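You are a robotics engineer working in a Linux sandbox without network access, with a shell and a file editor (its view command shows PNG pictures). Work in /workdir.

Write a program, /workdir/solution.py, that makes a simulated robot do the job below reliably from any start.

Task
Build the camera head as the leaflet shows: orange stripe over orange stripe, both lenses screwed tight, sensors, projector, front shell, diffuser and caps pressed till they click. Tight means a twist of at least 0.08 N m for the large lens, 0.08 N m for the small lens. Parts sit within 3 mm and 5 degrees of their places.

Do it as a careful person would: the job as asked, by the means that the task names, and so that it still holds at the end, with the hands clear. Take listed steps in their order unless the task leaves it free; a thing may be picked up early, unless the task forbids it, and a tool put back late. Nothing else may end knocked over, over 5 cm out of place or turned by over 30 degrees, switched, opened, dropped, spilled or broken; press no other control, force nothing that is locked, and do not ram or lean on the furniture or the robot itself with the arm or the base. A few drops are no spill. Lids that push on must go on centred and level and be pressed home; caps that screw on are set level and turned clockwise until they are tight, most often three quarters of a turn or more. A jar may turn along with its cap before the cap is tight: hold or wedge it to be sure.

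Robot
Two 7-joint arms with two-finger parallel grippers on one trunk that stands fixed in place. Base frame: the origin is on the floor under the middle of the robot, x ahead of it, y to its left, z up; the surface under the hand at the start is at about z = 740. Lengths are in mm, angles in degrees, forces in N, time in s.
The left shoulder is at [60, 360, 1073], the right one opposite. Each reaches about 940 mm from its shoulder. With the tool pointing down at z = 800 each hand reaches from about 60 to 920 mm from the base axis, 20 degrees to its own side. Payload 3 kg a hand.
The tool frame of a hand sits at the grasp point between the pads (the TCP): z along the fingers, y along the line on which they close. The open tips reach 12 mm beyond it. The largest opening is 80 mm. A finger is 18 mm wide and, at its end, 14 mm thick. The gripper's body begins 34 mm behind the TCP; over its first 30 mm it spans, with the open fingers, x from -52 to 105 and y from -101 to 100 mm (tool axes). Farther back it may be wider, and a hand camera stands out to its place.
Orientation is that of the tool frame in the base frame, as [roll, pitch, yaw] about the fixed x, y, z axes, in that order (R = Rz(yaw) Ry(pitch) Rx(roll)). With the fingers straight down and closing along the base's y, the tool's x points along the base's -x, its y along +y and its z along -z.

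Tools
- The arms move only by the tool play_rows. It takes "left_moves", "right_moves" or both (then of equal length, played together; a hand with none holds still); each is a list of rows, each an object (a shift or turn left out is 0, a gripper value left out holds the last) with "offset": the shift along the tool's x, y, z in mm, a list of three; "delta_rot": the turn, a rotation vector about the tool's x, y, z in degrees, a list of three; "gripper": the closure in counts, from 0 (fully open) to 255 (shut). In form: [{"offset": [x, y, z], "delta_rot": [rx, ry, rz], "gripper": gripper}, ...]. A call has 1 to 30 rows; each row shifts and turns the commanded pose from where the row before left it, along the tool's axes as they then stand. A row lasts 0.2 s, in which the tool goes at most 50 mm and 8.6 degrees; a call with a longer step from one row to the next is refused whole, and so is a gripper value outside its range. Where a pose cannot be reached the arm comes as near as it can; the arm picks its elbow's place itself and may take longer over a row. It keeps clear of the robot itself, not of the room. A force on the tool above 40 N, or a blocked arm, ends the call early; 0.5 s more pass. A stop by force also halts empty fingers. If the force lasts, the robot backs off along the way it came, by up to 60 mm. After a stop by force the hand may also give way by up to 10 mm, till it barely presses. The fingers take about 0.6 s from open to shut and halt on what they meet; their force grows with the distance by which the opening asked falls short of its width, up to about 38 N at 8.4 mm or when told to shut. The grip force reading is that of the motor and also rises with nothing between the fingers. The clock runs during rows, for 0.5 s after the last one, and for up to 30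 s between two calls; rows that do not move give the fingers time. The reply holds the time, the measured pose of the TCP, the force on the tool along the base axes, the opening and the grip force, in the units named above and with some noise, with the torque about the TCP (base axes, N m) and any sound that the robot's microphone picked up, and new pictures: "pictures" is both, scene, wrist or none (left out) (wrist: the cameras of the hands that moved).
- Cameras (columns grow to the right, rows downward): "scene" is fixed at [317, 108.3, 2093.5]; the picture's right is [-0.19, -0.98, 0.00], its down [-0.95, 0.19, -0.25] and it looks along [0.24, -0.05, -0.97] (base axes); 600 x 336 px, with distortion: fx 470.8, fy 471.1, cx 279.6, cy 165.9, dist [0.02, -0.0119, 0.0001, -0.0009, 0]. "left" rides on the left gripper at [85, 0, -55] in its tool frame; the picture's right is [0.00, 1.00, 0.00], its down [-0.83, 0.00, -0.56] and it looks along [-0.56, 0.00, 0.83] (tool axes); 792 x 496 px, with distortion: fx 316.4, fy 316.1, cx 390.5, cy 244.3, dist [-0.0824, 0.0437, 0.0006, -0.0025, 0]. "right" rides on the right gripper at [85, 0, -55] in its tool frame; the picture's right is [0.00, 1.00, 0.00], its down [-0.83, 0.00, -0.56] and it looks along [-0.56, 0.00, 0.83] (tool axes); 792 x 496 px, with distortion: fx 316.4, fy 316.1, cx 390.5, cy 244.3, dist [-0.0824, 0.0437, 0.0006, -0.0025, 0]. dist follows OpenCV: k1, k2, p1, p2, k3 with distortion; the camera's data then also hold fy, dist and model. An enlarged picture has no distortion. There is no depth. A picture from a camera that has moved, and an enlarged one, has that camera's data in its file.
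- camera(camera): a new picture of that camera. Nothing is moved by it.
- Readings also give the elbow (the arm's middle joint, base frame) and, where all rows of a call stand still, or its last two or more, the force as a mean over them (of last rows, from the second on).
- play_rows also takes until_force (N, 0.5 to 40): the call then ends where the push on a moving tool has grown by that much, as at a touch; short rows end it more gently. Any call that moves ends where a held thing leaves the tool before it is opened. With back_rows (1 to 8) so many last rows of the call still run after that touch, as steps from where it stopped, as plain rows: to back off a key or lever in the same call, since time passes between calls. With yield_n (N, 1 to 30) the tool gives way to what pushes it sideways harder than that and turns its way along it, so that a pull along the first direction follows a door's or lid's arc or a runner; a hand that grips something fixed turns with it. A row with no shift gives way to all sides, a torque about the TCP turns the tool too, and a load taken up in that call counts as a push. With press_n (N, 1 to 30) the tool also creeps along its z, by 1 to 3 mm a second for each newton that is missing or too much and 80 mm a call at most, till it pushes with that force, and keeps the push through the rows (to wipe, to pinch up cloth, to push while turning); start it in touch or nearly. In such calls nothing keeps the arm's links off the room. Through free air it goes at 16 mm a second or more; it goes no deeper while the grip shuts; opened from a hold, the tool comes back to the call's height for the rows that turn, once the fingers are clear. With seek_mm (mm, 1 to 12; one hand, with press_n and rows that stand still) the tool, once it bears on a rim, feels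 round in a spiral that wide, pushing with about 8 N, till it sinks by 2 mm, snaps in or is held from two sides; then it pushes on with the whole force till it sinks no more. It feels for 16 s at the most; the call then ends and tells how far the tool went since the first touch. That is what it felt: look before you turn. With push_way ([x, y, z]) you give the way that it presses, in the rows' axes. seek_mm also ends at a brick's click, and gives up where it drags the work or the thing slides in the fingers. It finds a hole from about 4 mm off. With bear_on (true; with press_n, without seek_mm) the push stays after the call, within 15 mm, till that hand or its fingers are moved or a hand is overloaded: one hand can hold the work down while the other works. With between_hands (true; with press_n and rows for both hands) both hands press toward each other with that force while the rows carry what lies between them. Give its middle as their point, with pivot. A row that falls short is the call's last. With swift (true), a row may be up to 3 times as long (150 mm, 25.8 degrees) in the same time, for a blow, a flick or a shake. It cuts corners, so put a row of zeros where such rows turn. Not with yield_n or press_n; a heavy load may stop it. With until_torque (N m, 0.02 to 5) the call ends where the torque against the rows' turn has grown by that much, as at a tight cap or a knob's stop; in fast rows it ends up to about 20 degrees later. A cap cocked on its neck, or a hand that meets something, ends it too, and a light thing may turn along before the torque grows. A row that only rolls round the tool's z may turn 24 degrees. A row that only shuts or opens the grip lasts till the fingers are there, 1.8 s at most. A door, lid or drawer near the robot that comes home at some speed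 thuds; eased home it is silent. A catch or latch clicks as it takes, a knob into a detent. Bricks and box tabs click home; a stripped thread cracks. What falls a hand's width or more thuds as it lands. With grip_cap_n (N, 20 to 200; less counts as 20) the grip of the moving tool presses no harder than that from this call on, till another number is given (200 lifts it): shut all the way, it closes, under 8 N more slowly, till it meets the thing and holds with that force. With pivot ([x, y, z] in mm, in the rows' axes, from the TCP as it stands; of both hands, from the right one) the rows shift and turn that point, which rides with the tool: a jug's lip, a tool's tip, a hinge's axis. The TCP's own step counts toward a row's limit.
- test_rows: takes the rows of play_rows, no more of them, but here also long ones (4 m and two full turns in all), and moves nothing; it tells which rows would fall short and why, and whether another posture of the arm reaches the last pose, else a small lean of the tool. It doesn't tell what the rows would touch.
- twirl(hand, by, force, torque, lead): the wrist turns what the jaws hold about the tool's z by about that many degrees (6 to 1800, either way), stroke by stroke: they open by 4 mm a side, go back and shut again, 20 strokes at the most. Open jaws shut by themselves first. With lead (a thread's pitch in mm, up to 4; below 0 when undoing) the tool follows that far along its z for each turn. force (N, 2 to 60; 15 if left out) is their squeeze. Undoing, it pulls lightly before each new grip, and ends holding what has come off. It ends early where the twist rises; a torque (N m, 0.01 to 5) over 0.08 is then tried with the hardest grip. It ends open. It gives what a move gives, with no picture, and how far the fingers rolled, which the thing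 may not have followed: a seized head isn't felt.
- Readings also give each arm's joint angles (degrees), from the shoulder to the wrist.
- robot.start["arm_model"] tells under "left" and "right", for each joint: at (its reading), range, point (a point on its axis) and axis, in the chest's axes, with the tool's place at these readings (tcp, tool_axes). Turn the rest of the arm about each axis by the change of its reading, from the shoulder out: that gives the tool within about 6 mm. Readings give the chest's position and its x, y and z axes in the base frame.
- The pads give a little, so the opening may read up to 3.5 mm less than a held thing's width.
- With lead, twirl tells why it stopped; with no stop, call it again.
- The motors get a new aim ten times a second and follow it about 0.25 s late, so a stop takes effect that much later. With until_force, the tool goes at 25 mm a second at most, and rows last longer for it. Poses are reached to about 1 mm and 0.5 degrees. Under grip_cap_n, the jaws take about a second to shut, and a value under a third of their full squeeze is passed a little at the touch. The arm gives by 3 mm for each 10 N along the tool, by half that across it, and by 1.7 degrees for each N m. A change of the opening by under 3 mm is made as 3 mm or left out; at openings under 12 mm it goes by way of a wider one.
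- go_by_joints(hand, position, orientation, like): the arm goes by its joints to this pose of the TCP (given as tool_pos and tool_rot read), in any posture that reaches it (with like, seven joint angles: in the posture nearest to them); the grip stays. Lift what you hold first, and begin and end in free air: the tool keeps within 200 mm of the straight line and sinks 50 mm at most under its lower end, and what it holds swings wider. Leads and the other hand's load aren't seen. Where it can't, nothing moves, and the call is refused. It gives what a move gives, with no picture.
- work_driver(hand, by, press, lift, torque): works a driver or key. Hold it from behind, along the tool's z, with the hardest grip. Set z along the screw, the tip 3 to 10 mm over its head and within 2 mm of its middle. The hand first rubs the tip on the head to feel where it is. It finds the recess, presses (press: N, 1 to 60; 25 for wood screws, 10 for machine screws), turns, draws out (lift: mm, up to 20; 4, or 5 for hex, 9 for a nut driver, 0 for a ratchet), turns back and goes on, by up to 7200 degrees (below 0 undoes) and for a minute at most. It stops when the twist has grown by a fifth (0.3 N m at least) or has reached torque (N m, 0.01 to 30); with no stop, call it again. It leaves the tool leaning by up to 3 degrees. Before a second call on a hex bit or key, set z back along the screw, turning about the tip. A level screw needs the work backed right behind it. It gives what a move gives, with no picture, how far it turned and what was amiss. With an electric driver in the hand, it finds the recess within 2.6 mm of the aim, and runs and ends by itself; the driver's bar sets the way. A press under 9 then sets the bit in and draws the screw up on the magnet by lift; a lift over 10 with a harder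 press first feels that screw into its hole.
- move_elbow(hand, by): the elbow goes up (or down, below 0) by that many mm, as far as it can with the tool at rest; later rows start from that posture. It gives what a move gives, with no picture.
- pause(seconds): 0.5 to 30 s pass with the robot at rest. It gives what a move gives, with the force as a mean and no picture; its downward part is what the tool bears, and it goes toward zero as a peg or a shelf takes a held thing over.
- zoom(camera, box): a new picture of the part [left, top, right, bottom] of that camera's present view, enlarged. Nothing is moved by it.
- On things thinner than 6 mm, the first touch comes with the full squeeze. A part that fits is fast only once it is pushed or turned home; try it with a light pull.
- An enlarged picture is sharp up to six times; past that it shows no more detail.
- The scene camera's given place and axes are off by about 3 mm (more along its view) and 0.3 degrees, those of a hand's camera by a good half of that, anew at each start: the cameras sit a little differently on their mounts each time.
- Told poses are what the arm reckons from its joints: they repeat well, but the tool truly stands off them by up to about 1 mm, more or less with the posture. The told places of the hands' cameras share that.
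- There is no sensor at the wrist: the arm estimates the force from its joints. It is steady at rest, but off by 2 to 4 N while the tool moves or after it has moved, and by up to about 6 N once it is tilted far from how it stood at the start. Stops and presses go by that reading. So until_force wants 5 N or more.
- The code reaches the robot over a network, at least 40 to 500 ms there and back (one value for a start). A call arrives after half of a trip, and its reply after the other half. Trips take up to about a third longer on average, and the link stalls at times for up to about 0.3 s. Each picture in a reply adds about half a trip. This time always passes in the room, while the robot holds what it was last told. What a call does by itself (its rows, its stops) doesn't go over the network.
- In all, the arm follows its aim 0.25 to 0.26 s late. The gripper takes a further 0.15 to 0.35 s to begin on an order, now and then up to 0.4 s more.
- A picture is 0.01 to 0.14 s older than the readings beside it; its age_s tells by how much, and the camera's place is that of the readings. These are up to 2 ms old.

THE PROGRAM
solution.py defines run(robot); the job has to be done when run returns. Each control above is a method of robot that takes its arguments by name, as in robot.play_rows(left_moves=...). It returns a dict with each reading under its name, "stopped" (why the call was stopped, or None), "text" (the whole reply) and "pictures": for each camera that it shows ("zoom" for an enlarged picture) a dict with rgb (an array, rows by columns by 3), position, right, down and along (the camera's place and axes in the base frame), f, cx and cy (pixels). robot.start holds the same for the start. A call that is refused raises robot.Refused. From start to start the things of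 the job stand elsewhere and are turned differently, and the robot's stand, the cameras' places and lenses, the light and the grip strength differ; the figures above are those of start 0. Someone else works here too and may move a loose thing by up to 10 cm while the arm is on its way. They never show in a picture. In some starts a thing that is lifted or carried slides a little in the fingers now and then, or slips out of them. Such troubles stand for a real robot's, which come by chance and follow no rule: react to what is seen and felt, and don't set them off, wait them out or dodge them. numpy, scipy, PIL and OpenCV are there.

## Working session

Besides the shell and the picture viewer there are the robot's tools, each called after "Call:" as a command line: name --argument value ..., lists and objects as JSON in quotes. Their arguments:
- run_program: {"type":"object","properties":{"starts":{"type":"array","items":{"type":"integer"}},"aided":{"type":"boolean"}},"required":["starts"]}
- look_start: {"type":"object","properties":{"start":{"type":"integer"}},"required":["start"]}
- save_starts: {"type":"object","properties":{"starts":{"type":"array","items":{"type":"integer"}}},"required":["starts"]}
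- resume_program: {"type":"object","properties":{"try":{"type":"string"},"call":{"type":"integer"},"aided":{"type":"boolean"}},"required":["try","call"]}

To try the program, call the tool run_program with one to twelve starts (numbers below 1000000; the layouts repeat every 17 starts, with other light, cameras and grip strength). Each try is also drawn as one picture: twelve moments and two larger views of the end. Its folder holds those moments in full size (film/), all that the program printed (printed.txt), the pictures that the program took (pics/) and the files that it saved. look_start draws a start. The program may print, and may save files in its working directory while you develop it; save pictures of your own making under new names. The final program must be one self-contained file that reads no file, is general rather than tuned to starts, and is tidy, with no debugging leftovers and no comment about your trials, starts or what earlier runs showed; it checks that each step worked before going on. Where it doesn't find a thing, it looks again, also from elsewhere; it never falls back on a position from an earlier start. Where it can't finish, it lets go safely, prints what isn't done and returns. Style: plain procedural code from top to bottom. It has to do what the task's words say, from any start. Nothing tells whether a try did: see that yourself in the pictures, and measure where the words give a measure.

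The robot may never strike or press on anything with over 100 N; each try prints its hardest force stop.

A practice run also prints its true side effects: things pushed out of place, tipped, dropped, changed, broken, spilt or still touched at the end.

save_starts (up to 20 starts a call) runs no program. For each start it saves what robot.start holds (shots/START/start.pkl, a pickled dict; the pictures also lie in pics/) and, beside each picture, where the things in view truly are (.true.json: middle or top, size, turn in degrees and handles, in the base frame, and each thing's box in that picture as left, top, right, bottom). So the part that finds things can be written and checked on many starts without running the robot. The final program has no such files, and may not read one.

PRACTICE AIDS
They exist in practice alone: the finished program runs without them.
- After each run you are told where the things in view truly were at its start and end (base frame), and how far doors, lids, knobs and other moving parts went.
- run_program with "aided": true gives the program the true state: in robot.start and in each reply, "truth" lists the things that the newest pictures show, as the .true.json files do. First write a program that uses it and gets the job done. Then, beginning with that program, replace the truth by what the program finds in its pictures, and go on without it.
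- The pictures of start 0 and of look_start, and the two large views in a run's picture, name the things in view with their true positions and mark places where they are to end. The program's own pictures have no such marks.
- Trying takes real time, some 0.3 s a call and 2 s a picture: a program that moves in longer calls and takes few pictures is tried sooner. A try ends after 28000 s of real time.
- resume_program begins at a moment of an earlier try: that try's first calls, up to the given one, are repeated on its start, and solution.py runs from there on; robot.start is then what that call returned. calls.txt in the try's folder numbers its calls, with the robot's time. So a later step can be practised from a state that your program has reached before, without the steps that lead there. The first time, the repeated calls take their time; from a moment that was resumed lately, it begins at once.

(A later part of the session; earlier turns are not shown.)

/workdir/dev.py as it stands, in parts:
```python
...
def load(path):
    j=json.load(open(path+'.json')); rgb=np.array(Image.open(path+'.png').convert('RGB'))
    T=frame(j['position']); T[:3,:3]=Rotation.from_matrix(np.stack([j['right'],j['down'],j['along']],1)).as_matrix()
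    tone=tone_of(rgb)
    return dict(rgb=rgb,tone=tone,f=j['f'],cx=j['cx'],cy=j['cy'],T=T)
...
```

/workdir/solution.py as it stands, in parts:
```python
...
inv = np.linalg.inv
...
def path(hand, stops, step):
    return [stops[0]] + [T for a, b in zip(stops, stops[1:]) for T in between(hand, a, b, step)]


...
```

```bash
cd /workdir && grep -n "^def " solution.py | awk -F'def ' '{printf "%s%s | ", $1, $2} END {print ""}' | sed 's/([^)]*)://g' | fold -w 220; python3 - <<'E'
import re
s=open('/workdir/solution.py').read()
for f in ['find_again','find','holds','take']:
    m=re.search(r'^def %s\(.*?(?=^def |^# ---)'%f,s,re.S|re.M)
    print(m.group(0))
E
grep -n "\.zoom(\|\.camera(\|pictures" solution.py
```

```text
23:frame(p=(0, 0, 0), yaw=0.0, pitch=0.0): | 30:twist | 38:untwist | 42:apply | 46:unit | 50:wrap | 54:yaw_of | 59:lean_of | 63:raised | 67:at_height | 71:tool_pose | 76:tilt_of | 84:line | 92:rect(hx, hy, z, face=1, sid
e=1, r=0.0, at=(0, 0), n=(10, 10)): | 103:posts(hx, hy, z0, z1, r=0.0, at=(0, 0), n=6): | 109:cuboid(hx, hy, z0, z1, r=0.0, n=(12, 12)): | 113:ring(radius, z, face=1, side=1, r=0.0, at=(0, 0), n=40): | 121:box(hx, hy, z0
, z1, at=(0, 0)): | 125:drum(radius, z0, z1, at=(0, 0)): | 129:shape | 133:moved | 143:squeezed | 151:back_shell | 166:circuit_board | 177:front_shell | 189:end_bumper | 205:lens | 213:lens_cap | 219:finger_pads | 232:ha
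nd_solids | 250:outline | 260:filled | 272:part(model, colour, size, turn, grip, base=None, seat=(0, 0, 0), rim=0.0, entered=0.0, clicks=False, mark=None): | 313:model_of | 321:solids_of | 325:seat_of | 329:middle_of | 3
33:turned_about_middle | 338:colour_of | 343:upright | 347:lying | 351:nearest_face | 358:squared | 365:skew | 370:thickness | 374:resting | 380:settled | 390:is_level | 394:on_table | 398:reversed_pose | 406:project | 4
11:on_plane | 419:hidden | 439:contour | 462:visible_edges | 483:edge_profiles | 494:tone_of | 501:nearest_edges | 516:search_edges | 539:fit | 577:colour_masks | 591:masks_of | 601:pieces | 608:hull | 612:centre | 617:a
rea_of | 624:mask_of | 629:steep | 634:shade | 643:patches | 668:rests | 674:match_outline | 699:fit_level | 706:free_turn | 710:mark_shows | 718:merit | 723:recognise | 734:recognise_any_rest | 742:sightings(pic, names,
 known=()): | 762:identify | 784:white_edge | 797:leaflet_from | 824:edge_distances | 834:colour_map | 841:pixels | 847:likeness | 861:height_map | 870:random_rests | 882:search_pose | 939:other | 943:reading | 947:measu
red | 953:bearing | 958:wrist_turn | 963:wrist_of | 970:stretch | 975:wrist_bend | 984:in_reach | 991:drawn_off | 996:drawn_in | 1000:obstacles | 1007:distance | 1016:room | 1025:counts | 1029:play | 1040:set_gap | 1046:
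between | 1059:path | 1063:move | 1071:go | 1088:lower | 1095:route | 1117:travel | 1125:elbow_astray | 1129:park | 1148:white_balance | 1157:snap | 1176:calibrate | 1196:look_down | 1207:find(names, first=(), least=0): 
| 1229:close_views | 1245:look_closely | 1267:find_again | 1284:around | 1290:covers | 1300:inspect | 1318:open_views | 1325:check_stripe | 1338:seen_in_hand | 1358:width | 1363:spread | 1368:tip_depth | 1372:grip | 1378
:lowest_tcp | 1383:flat_on_table | 1388:turning_grips | 1406:lifting_grips | 1428:let_go_height | 1433:strain | 1448:pick_strain | 1454:best_seat | 1466:fitting_grips | 1473:seat_in_reach | 1478:fitting_plan | 1488:lifti
ng_plan | 1497:next_plan | 1504:fetching_plan | 1509:cost_of | 1513:choose | 1524:will_be_hemmed_in | 1533:ends_in_reach | 1539:free_place | 1569:holds | 1585:take | 1632:follow_slide | 1649:clings | 1658:release | 1674:
set_down | 1699:move_aside | 1713:drag | 1736:make_room | 1753:hover | 1758:measure_seat | 1785:enter | 1813:press | 1828:push_home | 1840:twirl | 1847:screw | 1860:unscrew | 1866:picture_of_seat | 1872:follow_turn | 188
3:height_over_seat | 1903:see_home | 1921:make_fast | 1937:put_in | 1959:fell_into_seat | 1971:build_in | 2002:set_up | 2030:build | 2042:run | 
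def find_again(name):
    """Looks for a part that is not where it was: close by, then all over the table, then on the two shells."""
    place = S['at'][name][:2, 3]
    near = [place + shift for shift in ((-70, 0), (-30, 130), (-30, -130))]
    if name == BASE:
        return find([name], near)
    if look_closely(name, place):
        return True
    sighted = find([name], near)
    places = [middle_of(name, S['at'][name])[:2]] if sighted else []
    places += [T[:2, 3] for n, T in S['at'].items() if 'shell' in n and n != name]
    S['lost'].add(name)
    if any(look_closely(name, place) for place in places) or sighted:
        S['lost'].discard(name)
    return name not in S['lost']



def find(names, first=(), least=0):
    """Looks from more and more places till these parts are found; from the least number also for the leaflet."""
    known = [(solids_of(name), T) for name, T in S['at'].items() if name not in {*names, *S['lost']}] + S['paper']
    seen, edge, found = [], [], {}
    for count, (x, y) in enumerate([*first, *VIEWPOINTS], 1):
        pic = look_down(x, y)
        if count <= least:
            edge += white_edge(pic)
            S['leaflet'], S['paper'] = leaflet_from(edge)
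        for may_be in sightings(pic, names, known):
            name = max(may_be, key=lambda n: may_be[n][0])
            if all(distance(middle_of(name, may_be[name][1])[None], *thing) > 4 for thing in known):
                seen.append(may_be)
        found = identify(seen, names)
        if count >= least and all(name in found and found[name][0] > 0.72 - 0.03 * count for name in names):
            break
    for name, (_, T) in found.items():
        S['at'][name] = T
        S['lost'].discard(name)
    return len(found) == len(names) and (BASE not in names or check_stripe())



def holds(hand):
    """Whether the part is still between the fingers; one that is not counts as lost on the hand's last way."""
    if S['held']:
        name, held = S['held']
        if -3.6 < reading(hand, 'finger_gap') - width(name, inv(held)) < 2.5:
            S['held at'] = measured(hand)
            return True
        back = (S['held at'] - measured(hand))[:2, 3]
        place = measured(hand)[:2, 3] + unit(back) * min(norm(back), 40)
        S['at'][name], S['held'] = frame((*place, TABLE)), None
        S['lost'].add(name)
        set_gap(hand, max(reading(hand, 'finger_gap') + 8, 20))
        go(hand, raised(measured(hand), 60))
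    return False



def take(hand, name, G):
    """Measures the part from above and from between the fingers, then grips it; tells whether it holds it."""
    if elbow_astray(hand):
        park(hand)
    before = S['at'][name]
    T, points = before @ G, obstacles(name)
    gaps = np.minimum(spread(name, G) + np.array([9, 12, 16]), 80)
    gap = max(gaps, key=lambda gap: min(room(T, gap, points), 10) + gap / 100)
    set_gap(hand, gap)
    level = tool_pose(T[:3, 3] + 75 * Z, yaw_of(T))
    if not travel(hand, [*open_views(hand, level, [(55, 0), (25, 0), (0, 0)]), raised(T, 75)][0]):
        S['failed'].append((hand, T))
        park(hand)
        return False
    above = inspect(hand, name, any_way=name != BASE and on_table(name, before))
    T, turned = S['at'][name] @ G, norm(untwist(inv(before) @ S['at'][name])[3:])
    if not above or turned > 20 or room(T, gap, points) < 1.5 or not in_reach(hand, T):
        return False
    there = travel(hand, raised(T, 58)) and (lower(hand, T, 5) < 1.5 or lower(hand, T, 2) < 1.5)
    if there and abs(tilt_of(T)) < 31:  # beyond that the camera looks too flat along the table
        pic = snap(hand, around(solids_of(name), S['at'][name], 8))
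        views = [(view, covers(view, name)) for view in (pic, above)]
        turn = free_turn(name, before, 2)
        there = fit_level(views[:1], model_of(name), S['at'][name], 3, turn)[1] > 0.45
        both = fit_level(views, model_of(name), S['at'][name], 1, turn, 0.7)[0]
        T = both @ G
    if not there:
        S['lost'].add(name)
        S['failed'].append((hand, T))
        go(hand, raised(S['aim'][hand], 70))
        return False
    go(hand, T)
    set_gap(hand, 0)
    # The pads centre the part and square it up; along them it stays where it was.
    d = untwist(inv(T) @ measured(hand))
    held = squared(name, inv(G), Y)
    S['held'] = name, twist(np.array([-d[0], -middle_of(name, held)[1], -d[2], 0, -d[4], 0])) @ held
    S['taken at'] = S['at'].pop(name) if name != BASE else S['at'][name]
    S['held at'], S['grip'], S['seen'] = T, T, S['held'][1]
    if not holds(hand):
        S['failed'].append((hand, T))
        return False
    follow_slide(hand, first=True)
    go(hand, raised(T, 25), step=10)
    return holds(hand)



1150:    pic = dict(S['robot'].start['pictures'][hand], T=measured(hand) @ MOUNT)
1159:    lens_data = S['robot'].start['pictures'][hand]
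1168:    picture = S['robot'].zoom(camera=hand, box=[int(v) for v in np.r_[low, high]])['pictures']['zoom']
1248:    What is found in the wide pictures is measured again in enlarged ones."""
```

```bash
cd /workdir && sed -n '1157,1175p;1196,1206p;1229,1266p;1300,1324p;1632,1698p' solution.py; ls runs/053_start197; grep -n -i "lost\|slip\|again\|slid" runs/053_start197/printed.txt | head -40
```

```text
def snap(hand, points=None):
    """A picture without distortion, enlarged on the points if some are given."""
    lens_data = S['robot'].start['pictures'][hand]
    size = np.array(lens_data['rgb'].shape[1::-1], float)
    low, high = np.zeros(2), size
    tool = measured(hand)
    if points is not None:
        uv = np.clip(project(dict(lens_data, T=tool @ S['mount'][hand]), points), 0, size)
        half = size * np.clip((np.ptp(uv, axis=0) / size).max() * 0.53, 1 / 12, 0.5)
        middle = np.clip((uv.max(0) + uv.min(0)) / 2, half, size - half)
        low, high = middle - half, middle + half
    picture = S['robot'].zoom(camera=hand, box=[int(v) for v in np.r_[low, high]])['pictures']['zoom']
    axes = np.stack([picture['right'], picture['down'], picture['along']], 1)
    tool[:3, :3] = Rotation.from_matrix(axes @ MOUNT[:3, :3].T).as_matrix()
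    rgb = (picture['rgb'] * S['balance'][hand]).astype(np.float32)
    return {'rgb': rgb, 'tone': tone_of(rgb), 'f': picture['f'], 'cx': picture['cx'], 'cy': picture['cy'],
            'T': tool @ S['mount'][hand], 'tool': tool, 'fingers': (hand_solids(reading(hand, 'finger_gap')), tool)}


def look_down(x, y):
    """A wide picture of the table from about 300 mm above this place."""
    hand = 'left' if y > 0 else 'right'
    T = tool_pose((x + 72, y, TABLE + 260), 0, 12)
    while stretch(hand, T) > 700:
        T = drawn_in(hand, T, 15)
    set_gap(hand, 0)
    travel(hand, T)
    return snap(hand)


def close_views(corners, height):
    """Pictures of what lies within these corners from three sides, each with the TCP at this height over the table."""
    T = tool_pose((*corners[:, :2].mean(0), TABLE + height), 0, 12)
    hand = min(HANDS, key=lambda h: max(stretch(h, T), 660) + 15 * (h in S['parked']))
    set_gap(hand, 0)
    pics = []
    for shift in ((20, 55, 0), (70, 0, 0), (20, -55, 0)):
        look = frame(shift) @ T
        for _ in range(30):
            if stretch(hand, look) > 700 or room(look, 0, obstacles()) < 10:
                look = drawn_in(hand, look, 10)
        if travel(hand, look):
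            pics.append(snap(hand, corners))
    return pics


def look_closely(name, place, reach=95):
    """Searches round this place for a part that may have come to rest on or against others; tells whether it is there.

    What is found in the wide pictures is measured again in enlarged ones."""
    T, hints = frame((*place, TABLE)), [seat_of(name, turn) for turn in (0, 90)]
    for solids, margin, height, least in (([box(reach, reach, 0, 50)], 0, 165, 0.42), (solids_of(name), 22, 135, 0.62)):
        pics = close_views(around(solids, T, margin), height)
        if len(pics) < 2:
            return False
        if not margin and norm(S['at'][BASE][:2, 3] - place) < reach + 30:  # the part may have knocked it
            base, matched = fit_level([(pic, covers(pic, BASE)) for pic in pics], model_of(BASE), S['at'][BASE], 7, 5)
            S['at'][BASE] = base if matched > 0.55 else S['at'][BASE]
        views = [(pic, covers(pic, name)) for pic in pics]
        T, matched = search_pose(views, name, place, reach, views[0][1][1:], hints)
        if matched < least:
            return False
        place, reach, hints = middle_of(name, T)[:2], 10, [T]
    S['at'][name] = settled(name, T)
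    S['lost'].discard(name)
    return True


def inspect(hand, name, any_way=False):
    """Takes a close picture of a part and measures its place; gives the picture, or None if the part is not there.

    With any_way it may also rest in another way than was thought."""
    T = S['at'][name]
    pic = snap(hand, around(solids_of(name), T, 12))
    hiding = covers(pic, name)
    best = recognise(pic, name, T, hiding, 8, 16 if lying(T) else 7, any_way)
    if any_way and best[1] < 0.8 and name != BASE:
        second = recognise_any_rest(pic, name, T, hiding)
        best = second if merit(pic, name, *second, hiding) > 1.1 * merit(pic, name, *best, hiding) else best
    if best[1] < 0.55:
        S['lost'].add(name)
        return None
    S['at'][name] = best[0]
    return pic


def open_views(hand, T, shifts):
    """Those of the tool's poses, shifted level from T away from its camera and sideways, that it can take."""
    points, axes = obstacles(), frame(yaw=yaw_of(T))[:3, :2]
    poses = [frame(axes @ shift) @ T for shift in shifts]
    return [P for P in poses if in_reach(hand, P) and room(P, reading(hand, 'finger_gap'), points) > 8]


def follow_slide(hand, first=False):
    """Looks whether the part has slid in the fingers and takes that up; tells whether its pose there is known.

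    Small differences at the first look are the camera's own, and later looks are compared with that one."""
    now = seen_in_hand(hand)
    if now is None:
        return False
    name, held = S['held']
    slide = now @ inv(S['seen'])
    d = untwist(slide)
    if norm(d[:3]) > (1.2 if first else 0.8) or abs(d[4]) > 1.4:
        S['held'], S['seen'] = (name, slide @ held), now
    elif first:
        S['seen'] = now
    return True


def clings(hand, name, held, play, left_at):
    """Whether the camera sees that the part has come along with one of the opened fingers."""
    pic = snap(hand, around(solids_of(name), measured(hand) @ held, 20))
    poses = [left_at] + [pic['tool'] @ frame((0, side * play / 2, 0)) @ held for side in (-1, 1)]
    views = [(pic, model_of(name), [pic['fingers']])]
    stays, *comes = [fit(views, T, (2, 2, 2, 0, 0, 0), (2,) * 6, pic['tool'])[1] for T in poses]
    return max(comes) > max(stays, 0.6)


def release(hand, play=7):
    """Takes the push off the part, opens the fingers and draws them clear; a pad that clings is rocked loose."""
    (name, held), T = S['held'], measured(hand)
    move(hand, T, step=3)
    set_gap(hand, width(name, inv(held)) + play)
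    S['held'], unloaded = None, reading(hand, 'force')[2]
    for rock in (8, -8, 14, -14):
        move(hand, *[drawn_off(name, T, 20)] * 4, step=10)
        pulls = reading(hand, 'force')[2] < min(unloaded - 4.5, -3) and abs(tilt_of(T)) < 25
        if not pulls and not (PARTS[name]['long'] and clings(hand, name, held, play, T @ held)):
            break
        lower(hand, T, 5, 12)
        move(hand, T @ frame(pitch=rock), T, until_force=20)
    go(hand, drawn_off(name, T, 65), step=20)


def set_down(hand, turn_up=False):
    """Sets the held part down on a free place, else where it came from; with turn_up after a quarter turn."""
    name, held = S['held']
    rest = resting(name, S['grip'] @ frame(pitch=90 * turn_up) @ held)
    for last in (False, False, True):
        T = None if last or BASE in S['lost'] else free_place(hand, name, inv(S['held'][1]), rest)
        T = S['taken at'] if T is None else T
        there = travel(hand, raised(T @ inv(S['held'][1]), 30))
        if holds(hand) and there:
            follow_slide(hand)
            # On its end the front shell stands on a rail, and rocks over if it is set down leaning to its open side.
            lean = -2 * round(T[2, 0]) * Y if name == 'front shell' and turn_up else np.zeros(3)
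            goal = raised(turned_about_middle(name, T, lean) @ inv(S['held'][1]), -0.7)
            there = go(hand, raised(goal, 12), step=10) and (lower(hand, goal, 2) < 4 or lower(hand, goal, 1) < 9)
        if not holds(hand):
            return
        if there or last:
            release(hand, 12)
            S['at'][name] = T if T is S['taken at'] else at_height(T, TABLE + rest[2, 3])
            S['set down'].add(name)
            return
        S['failed'].append((hand, T @ inv(held)))
        go(hand, raised(measured(hand), 40))


calls.txt
film
film.png
kept10.pkl
kept100.pkl
kept101.pkl
kept102.pkl
kept103.pkl
kept104.pkl
kept105.pkl
kept106.pkl
kept107.pkl
kept108.pkl
kept109.pkl
kept11.pkl
kept110.pkl
kept111.pkl
kept112.pkl
kept113.pkl
kept114.pkl
kept115.pkl
kept116.pkl
kept117.pkl
kept118.pkl
kept119.pkl
kept12.pkl
kept120.pkl
kept121.pkl
kept122.pkl
kept123.pkl
kept124.pkl
kept125.pkl
kept126.pkl
kept127.pkl
kept128.pkl
kept129.pkl
kept13.pkl
kept130.pkl
kept131.pkl
kept132.pkl
kept133.pkl
kept134.pkl
kept135.pkl
kept136.pkl
kept137.pkl
kept138.pkl
kept139.pkl
kept14.pkl
kept140.pkl
kept141.pkl
kept142.pkl
kept143.pkl
kept144.pkl
kept145.pkl
kept146.pkl
kept147.pkl
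kept148.pkl
kept149.pkl
kept15.pkl
kept150.pkl
kept151.pkl
kept152.pkl
kept153.pkl
kept154.pkl
kept16.pkl
kept17.pkl
kept18.pkl
kept19.pkl
kept20.pkl
kept21.pkl
kept22.pkl
kept23.pkl
kept24.pkl
kept25.pkl
kept26.pkl
kept27.pkl
kept28.pkl
kept29.pkl
kept30.pkl
kept31.pkl
kept32.pkl
kept33.pkl
kept34.pkl
kept35.pkl
kept36.pkl
kept37.pkl
kept38.pkl
kept39.pkl
kept40.pkl
kept41.pkl
kept42.pkl
kept43.pkl
kept44.pkl
kept45.pkl
kept46.pkl
kept47.pkl
kept48.pkl
kept49.pkl
kept5.pkl
kept50.pkl
kept51.pkl
kept52.pkl
kept53.pkl
kept54.pkl
kept55.pkl
kept56.pkl
kept57.pkl
kept58.pkl
kept59.pkl
kept6.pkl
kept60.pkl
kept61.pkl
kept62.pkl
kept63.pkl
kept64.pkl
kept65.pkl
kept66.pkl
kept67.pkl
kept68.pkl
kept69.pkl
kept7.pkl
kept70.pkl
kept71.pkl
kept72.pkl
kept73.pkl
kept74.pkl
kept75.pkl
kept76.pkl
kept77.pkl
kept78.pkl
kept79.pkl
kept8.pkl
kept80.pkl
kept81.pkl
kept82.pkl
kept83.pkl
kept84.pkl
kept85.pkl
kept86.pkl
kept87.pkl
kept88.pkl
kept89.pkl
kept9.pkl
kept90.pkl
kept91.pkl
kept92.pkl
kept93.pkl
kept94.pkl
kept95.pkl
kept96.pkl
kept97.pkl
kept98.pkl
kept99.pkl
log.txt
pics
printed.txt
solution.py
state_1214.pkl
state_1265.pkl
state_1315.pkl
state_141.pkl
state_243.pkl
state_355.pkl
state_464.pkl
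state_514.pkl
state_53.pkl
state_566.pkl
state_676.pkl
state_904.pkl
state_99.pkl
```

```bash
cd /workdir && cat > count_searches.py <<'E'
import glob, json, sys, os, re
import numpy as np
import solution as s
for d in sorted(glob.glob('runs/%s_start*' % sys.argv[1])):
    seq = []
    for f in sorted(glob.glob(d + '/pics/*_zoom.json'), key=lambda f: int(os.path.basename(f).split('_')[0])):
        j = json.load(open(f))
        C = np.eye(4); C[:3, :3] = np.stack([j['right'], j['down'], j['along']], 1); C[:3, 3] = j['position']
        T = C @ np.linalg.inv(s.MOUNT)
        tilt = np.degrees(np.arccos(-T[2, 2]))
        seq.append((os.path.basename(f)[:-10], T[:3, 3], tilt))
    ev = [(n, p) for n, p, t in seq if abs(t - 12) < 1.2 and abs(p[2] - 905) < 2.5]
    idx = {n: i for i, (n, _, _) in enumerate(seq)}
    groups = []
    for n, p in ev:
        if groups and idx[n] - idx[groups[-1][-1][0]] <= 1 and len(groups[-1]) < 3: groups[-1].append((n, p))
        else: groups.append([(n, p)])
    print(d, len(seq), 'pics; searches at', [(g[0][0], len(g)) for g in groups])
    if os.path.exists(d + '/log.txt'):
        for l in open(d + '/log.txt'):
            if re.search('lost|slipped|not there|find_again|look_closely', l): print('      ', l.strip()[:130])
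E
python3 count_searches.py 053 | head -70; echo; python3 count_searches.py 054
```

```text
runs/053_start194 126 pics; searches at [('083', 3)]
runs/053_start195 124 pics; searches at []
runs/053_start196 134 pics; searches at []
runs/053_start197 154 pics; searches at [('119', 3), ('180', 3), ('367', 3), ('487', 3)]
runs/053_start198 111 pics; searches at []
runs/053_start199 137 pics; searches at [('167', 3)]
runs/053_start200 117 pics; searches at []
runs/053_start201 109 pics; searches at []
runs/053_start202 126 pics; searches at [('181', 3)]
runs/053_start203 128 pics; searches at [('082', 3)]
runs/053_start204 111 pics; searches at []
runs/053_start205 127 pics; searches at [('055', 3)]

runs/054_start206 108 pics; searches at []
runs/054_start207 104 pics; searches at []
runs/054_start208 135 pics; searches at [('113', 3)]
runs/054_start209 112 pics; searches at []
runs/054_start210 155 pics; searches at [('066', 3), ('331', 3), ('361', 3)]
runs/054_start211 148 pics; searches at [('179', 3), ('232', 3), ('441', 3)]
runs/054_start212 104 pics; searches at []
runs/054_start213 155 pics; searches at [('594', 3), ('616', 3)]
runs/054_start214 115 pics; searches at []
runs/054_start215 126 pics; searches at [('110', 3)]
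runs/054_start216 151 pics; searches at [('133', 3)]
runs/054_start217 115 pics; searches at []/workdir/count_searches.py:10: RuntimeWarning: invalid value encountered in arccos
  tilt = np.degrees(np.arccos(-T[2, 2]))
/workdir/count_searches.py:10: RuntimeWarning: invalid value encountered in arccos
  tilt = np.degrees(np.arccos(-T[2, 2]))
```

```bash
cd /workdir && cat > sheet_searches.py <<'E'
import glob, os, sys, json
import numpy as np
from PIL import Image, ImageDraw
import solution as s
ev = [(208,'113'),(210,'066'),(210,'331'),(210,'361'),(211,'179'),(211,'232'),(211,'441'),(213,'594'),(213,'616'),(215,'110'),(216,'133')]
W,H=318,199
for k,part in enumerate((ev[:6],ev[6:])):
    sheet=Image.new('RGB',(W*6,H*len(part)))
    for r,(st,n) in enumerate(part):
        fs=sorted(glob.glob('runs/054_start%d/pics/*_zoom.png'%st),key=lambda f:int(os.path.basename(f).split('_')[0]))
        i=[os.path.basename(f)[:-9] for f in fs].index(n)
        for c,o in enumerate((-4,-3,-2,-1,1,4)):
            f=fs[i+o]; im=Image.open(f).convert('RGB').resize((W,H),Image.LANCZOS)
            j=json.load(open(f[:-3]+'json'))
            C=np.eye(4); C[:3,:3]=np.stack([j['right'],j['down'],j['along']],1); C[:3,3]=j['position']
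            T=C@np.linalg.inv(s.MOUNT)
            d=ImageDraw.Draw(im); d.rectangle((0,0,W,12),fill='black')
            d.text((2,0),'%d %s %s tcp %s'%(st,os.path.basename(f)[:-9],'SEARCH' if o>0 else 'before',np.round(T[:3,3]).astype(int)),fill='yellow')
            sheet.paste(im,(c*W,r*H))
    sheet.save('searches_%d.png'%k)
E
python3 sheet_searches.py
```

```text
(no output)
```

View /workdir/searches_0.png

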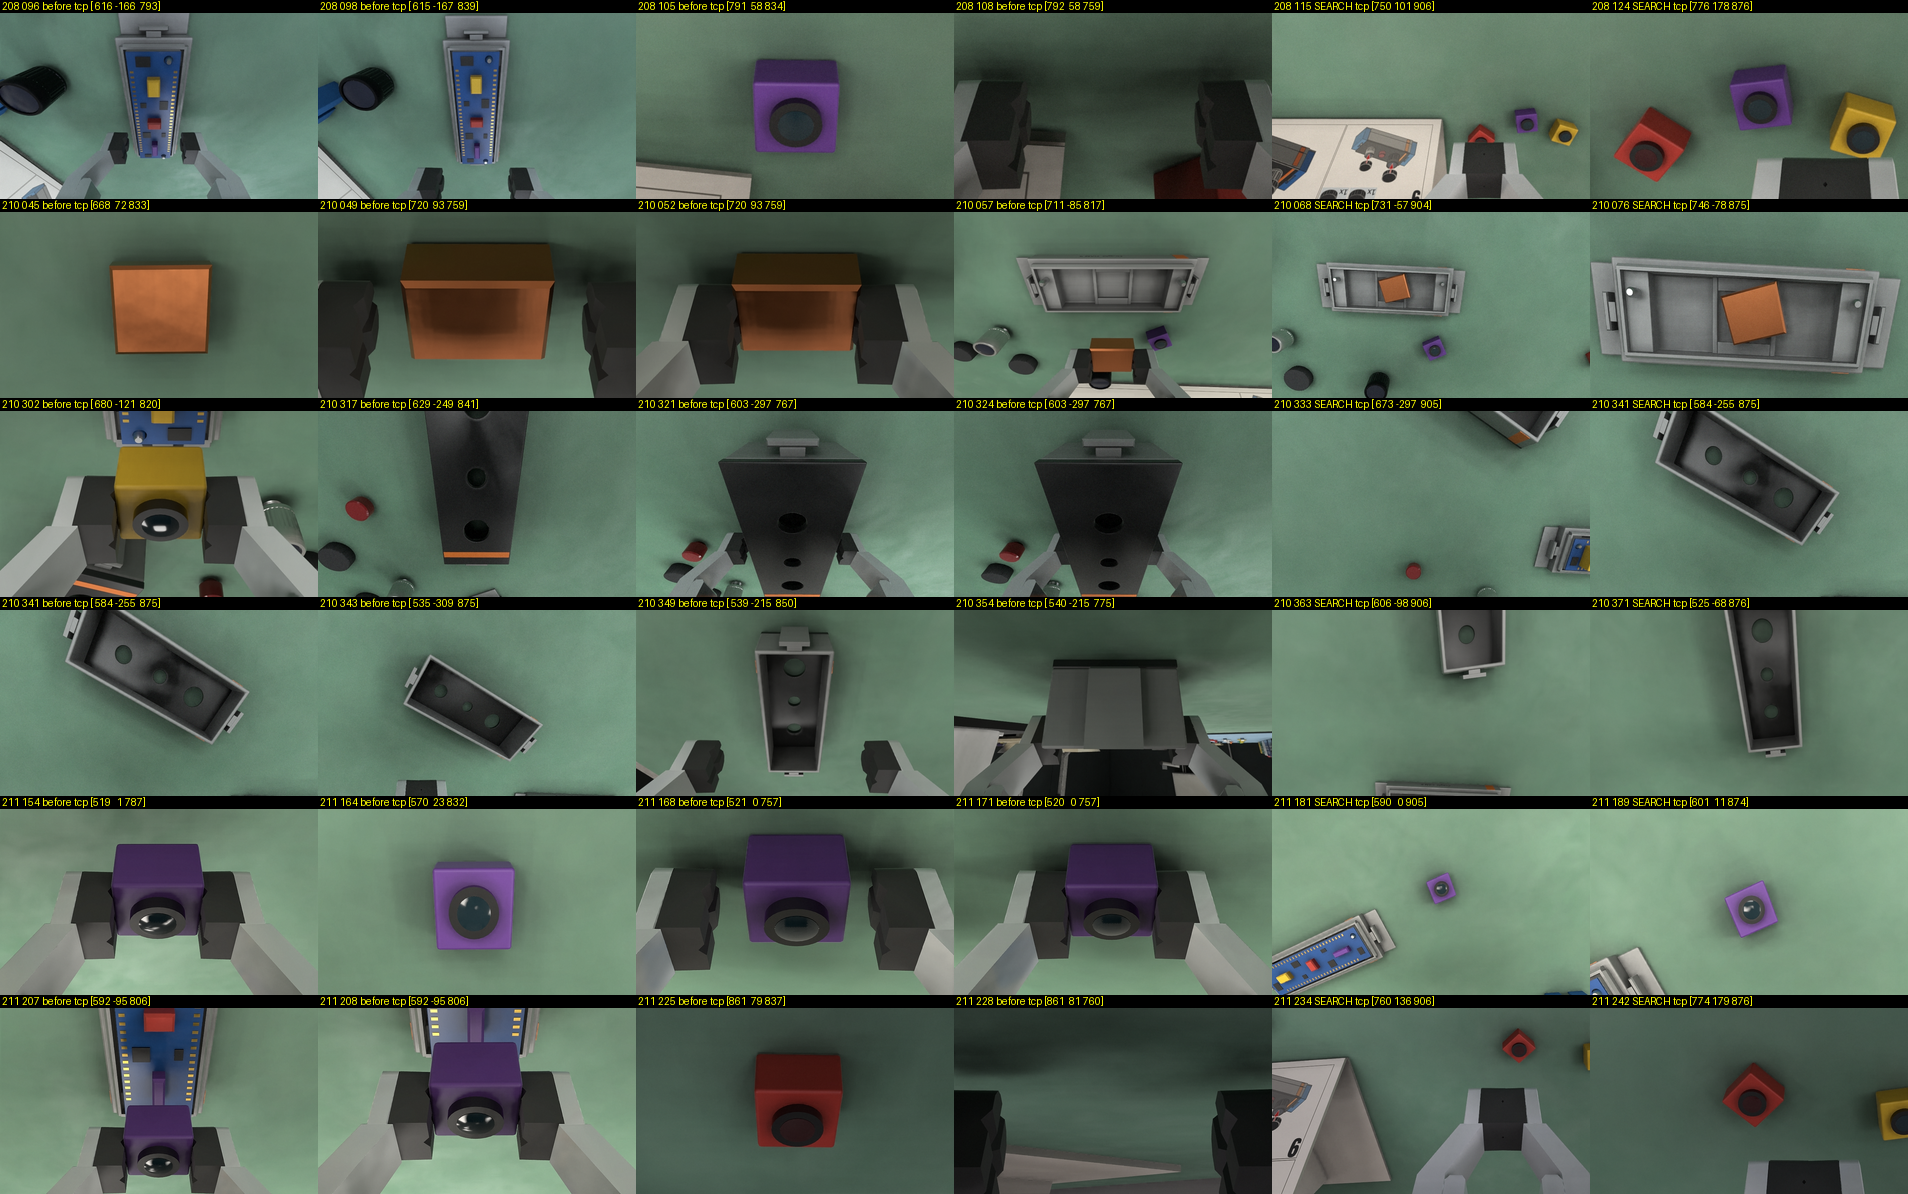

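View /workdir/searches_1.png

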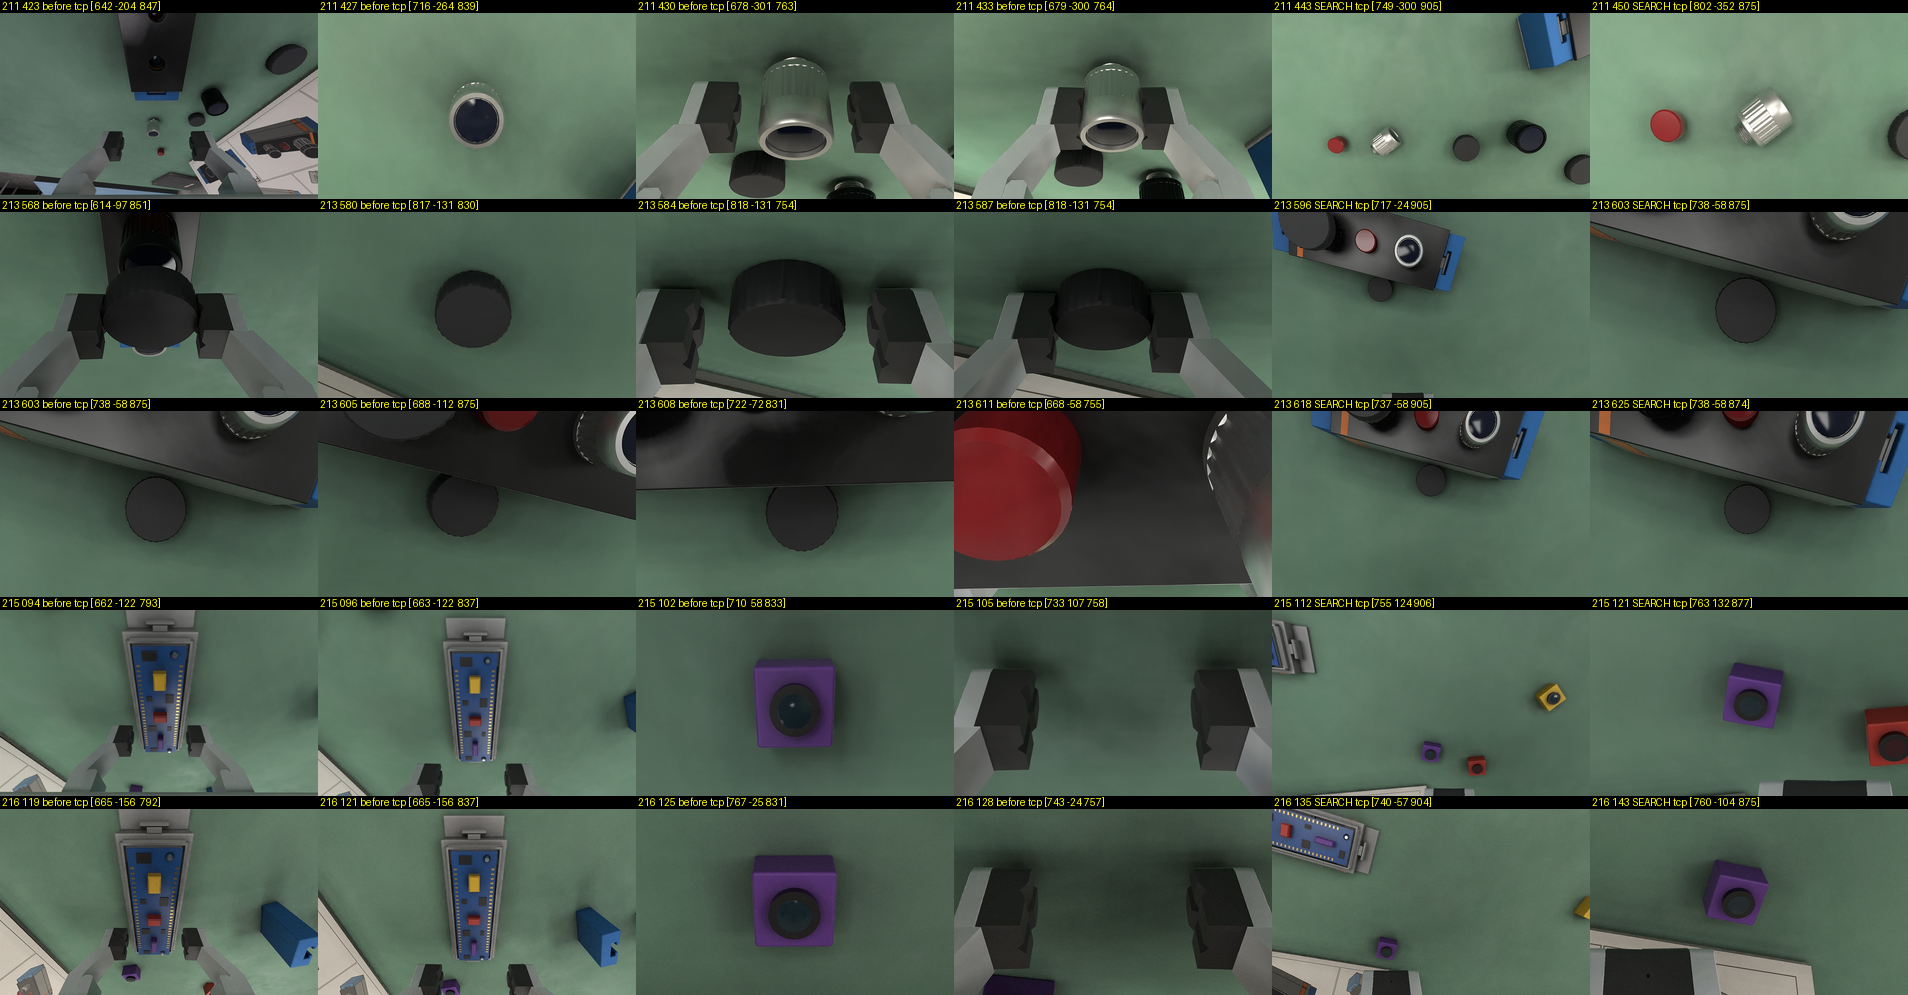

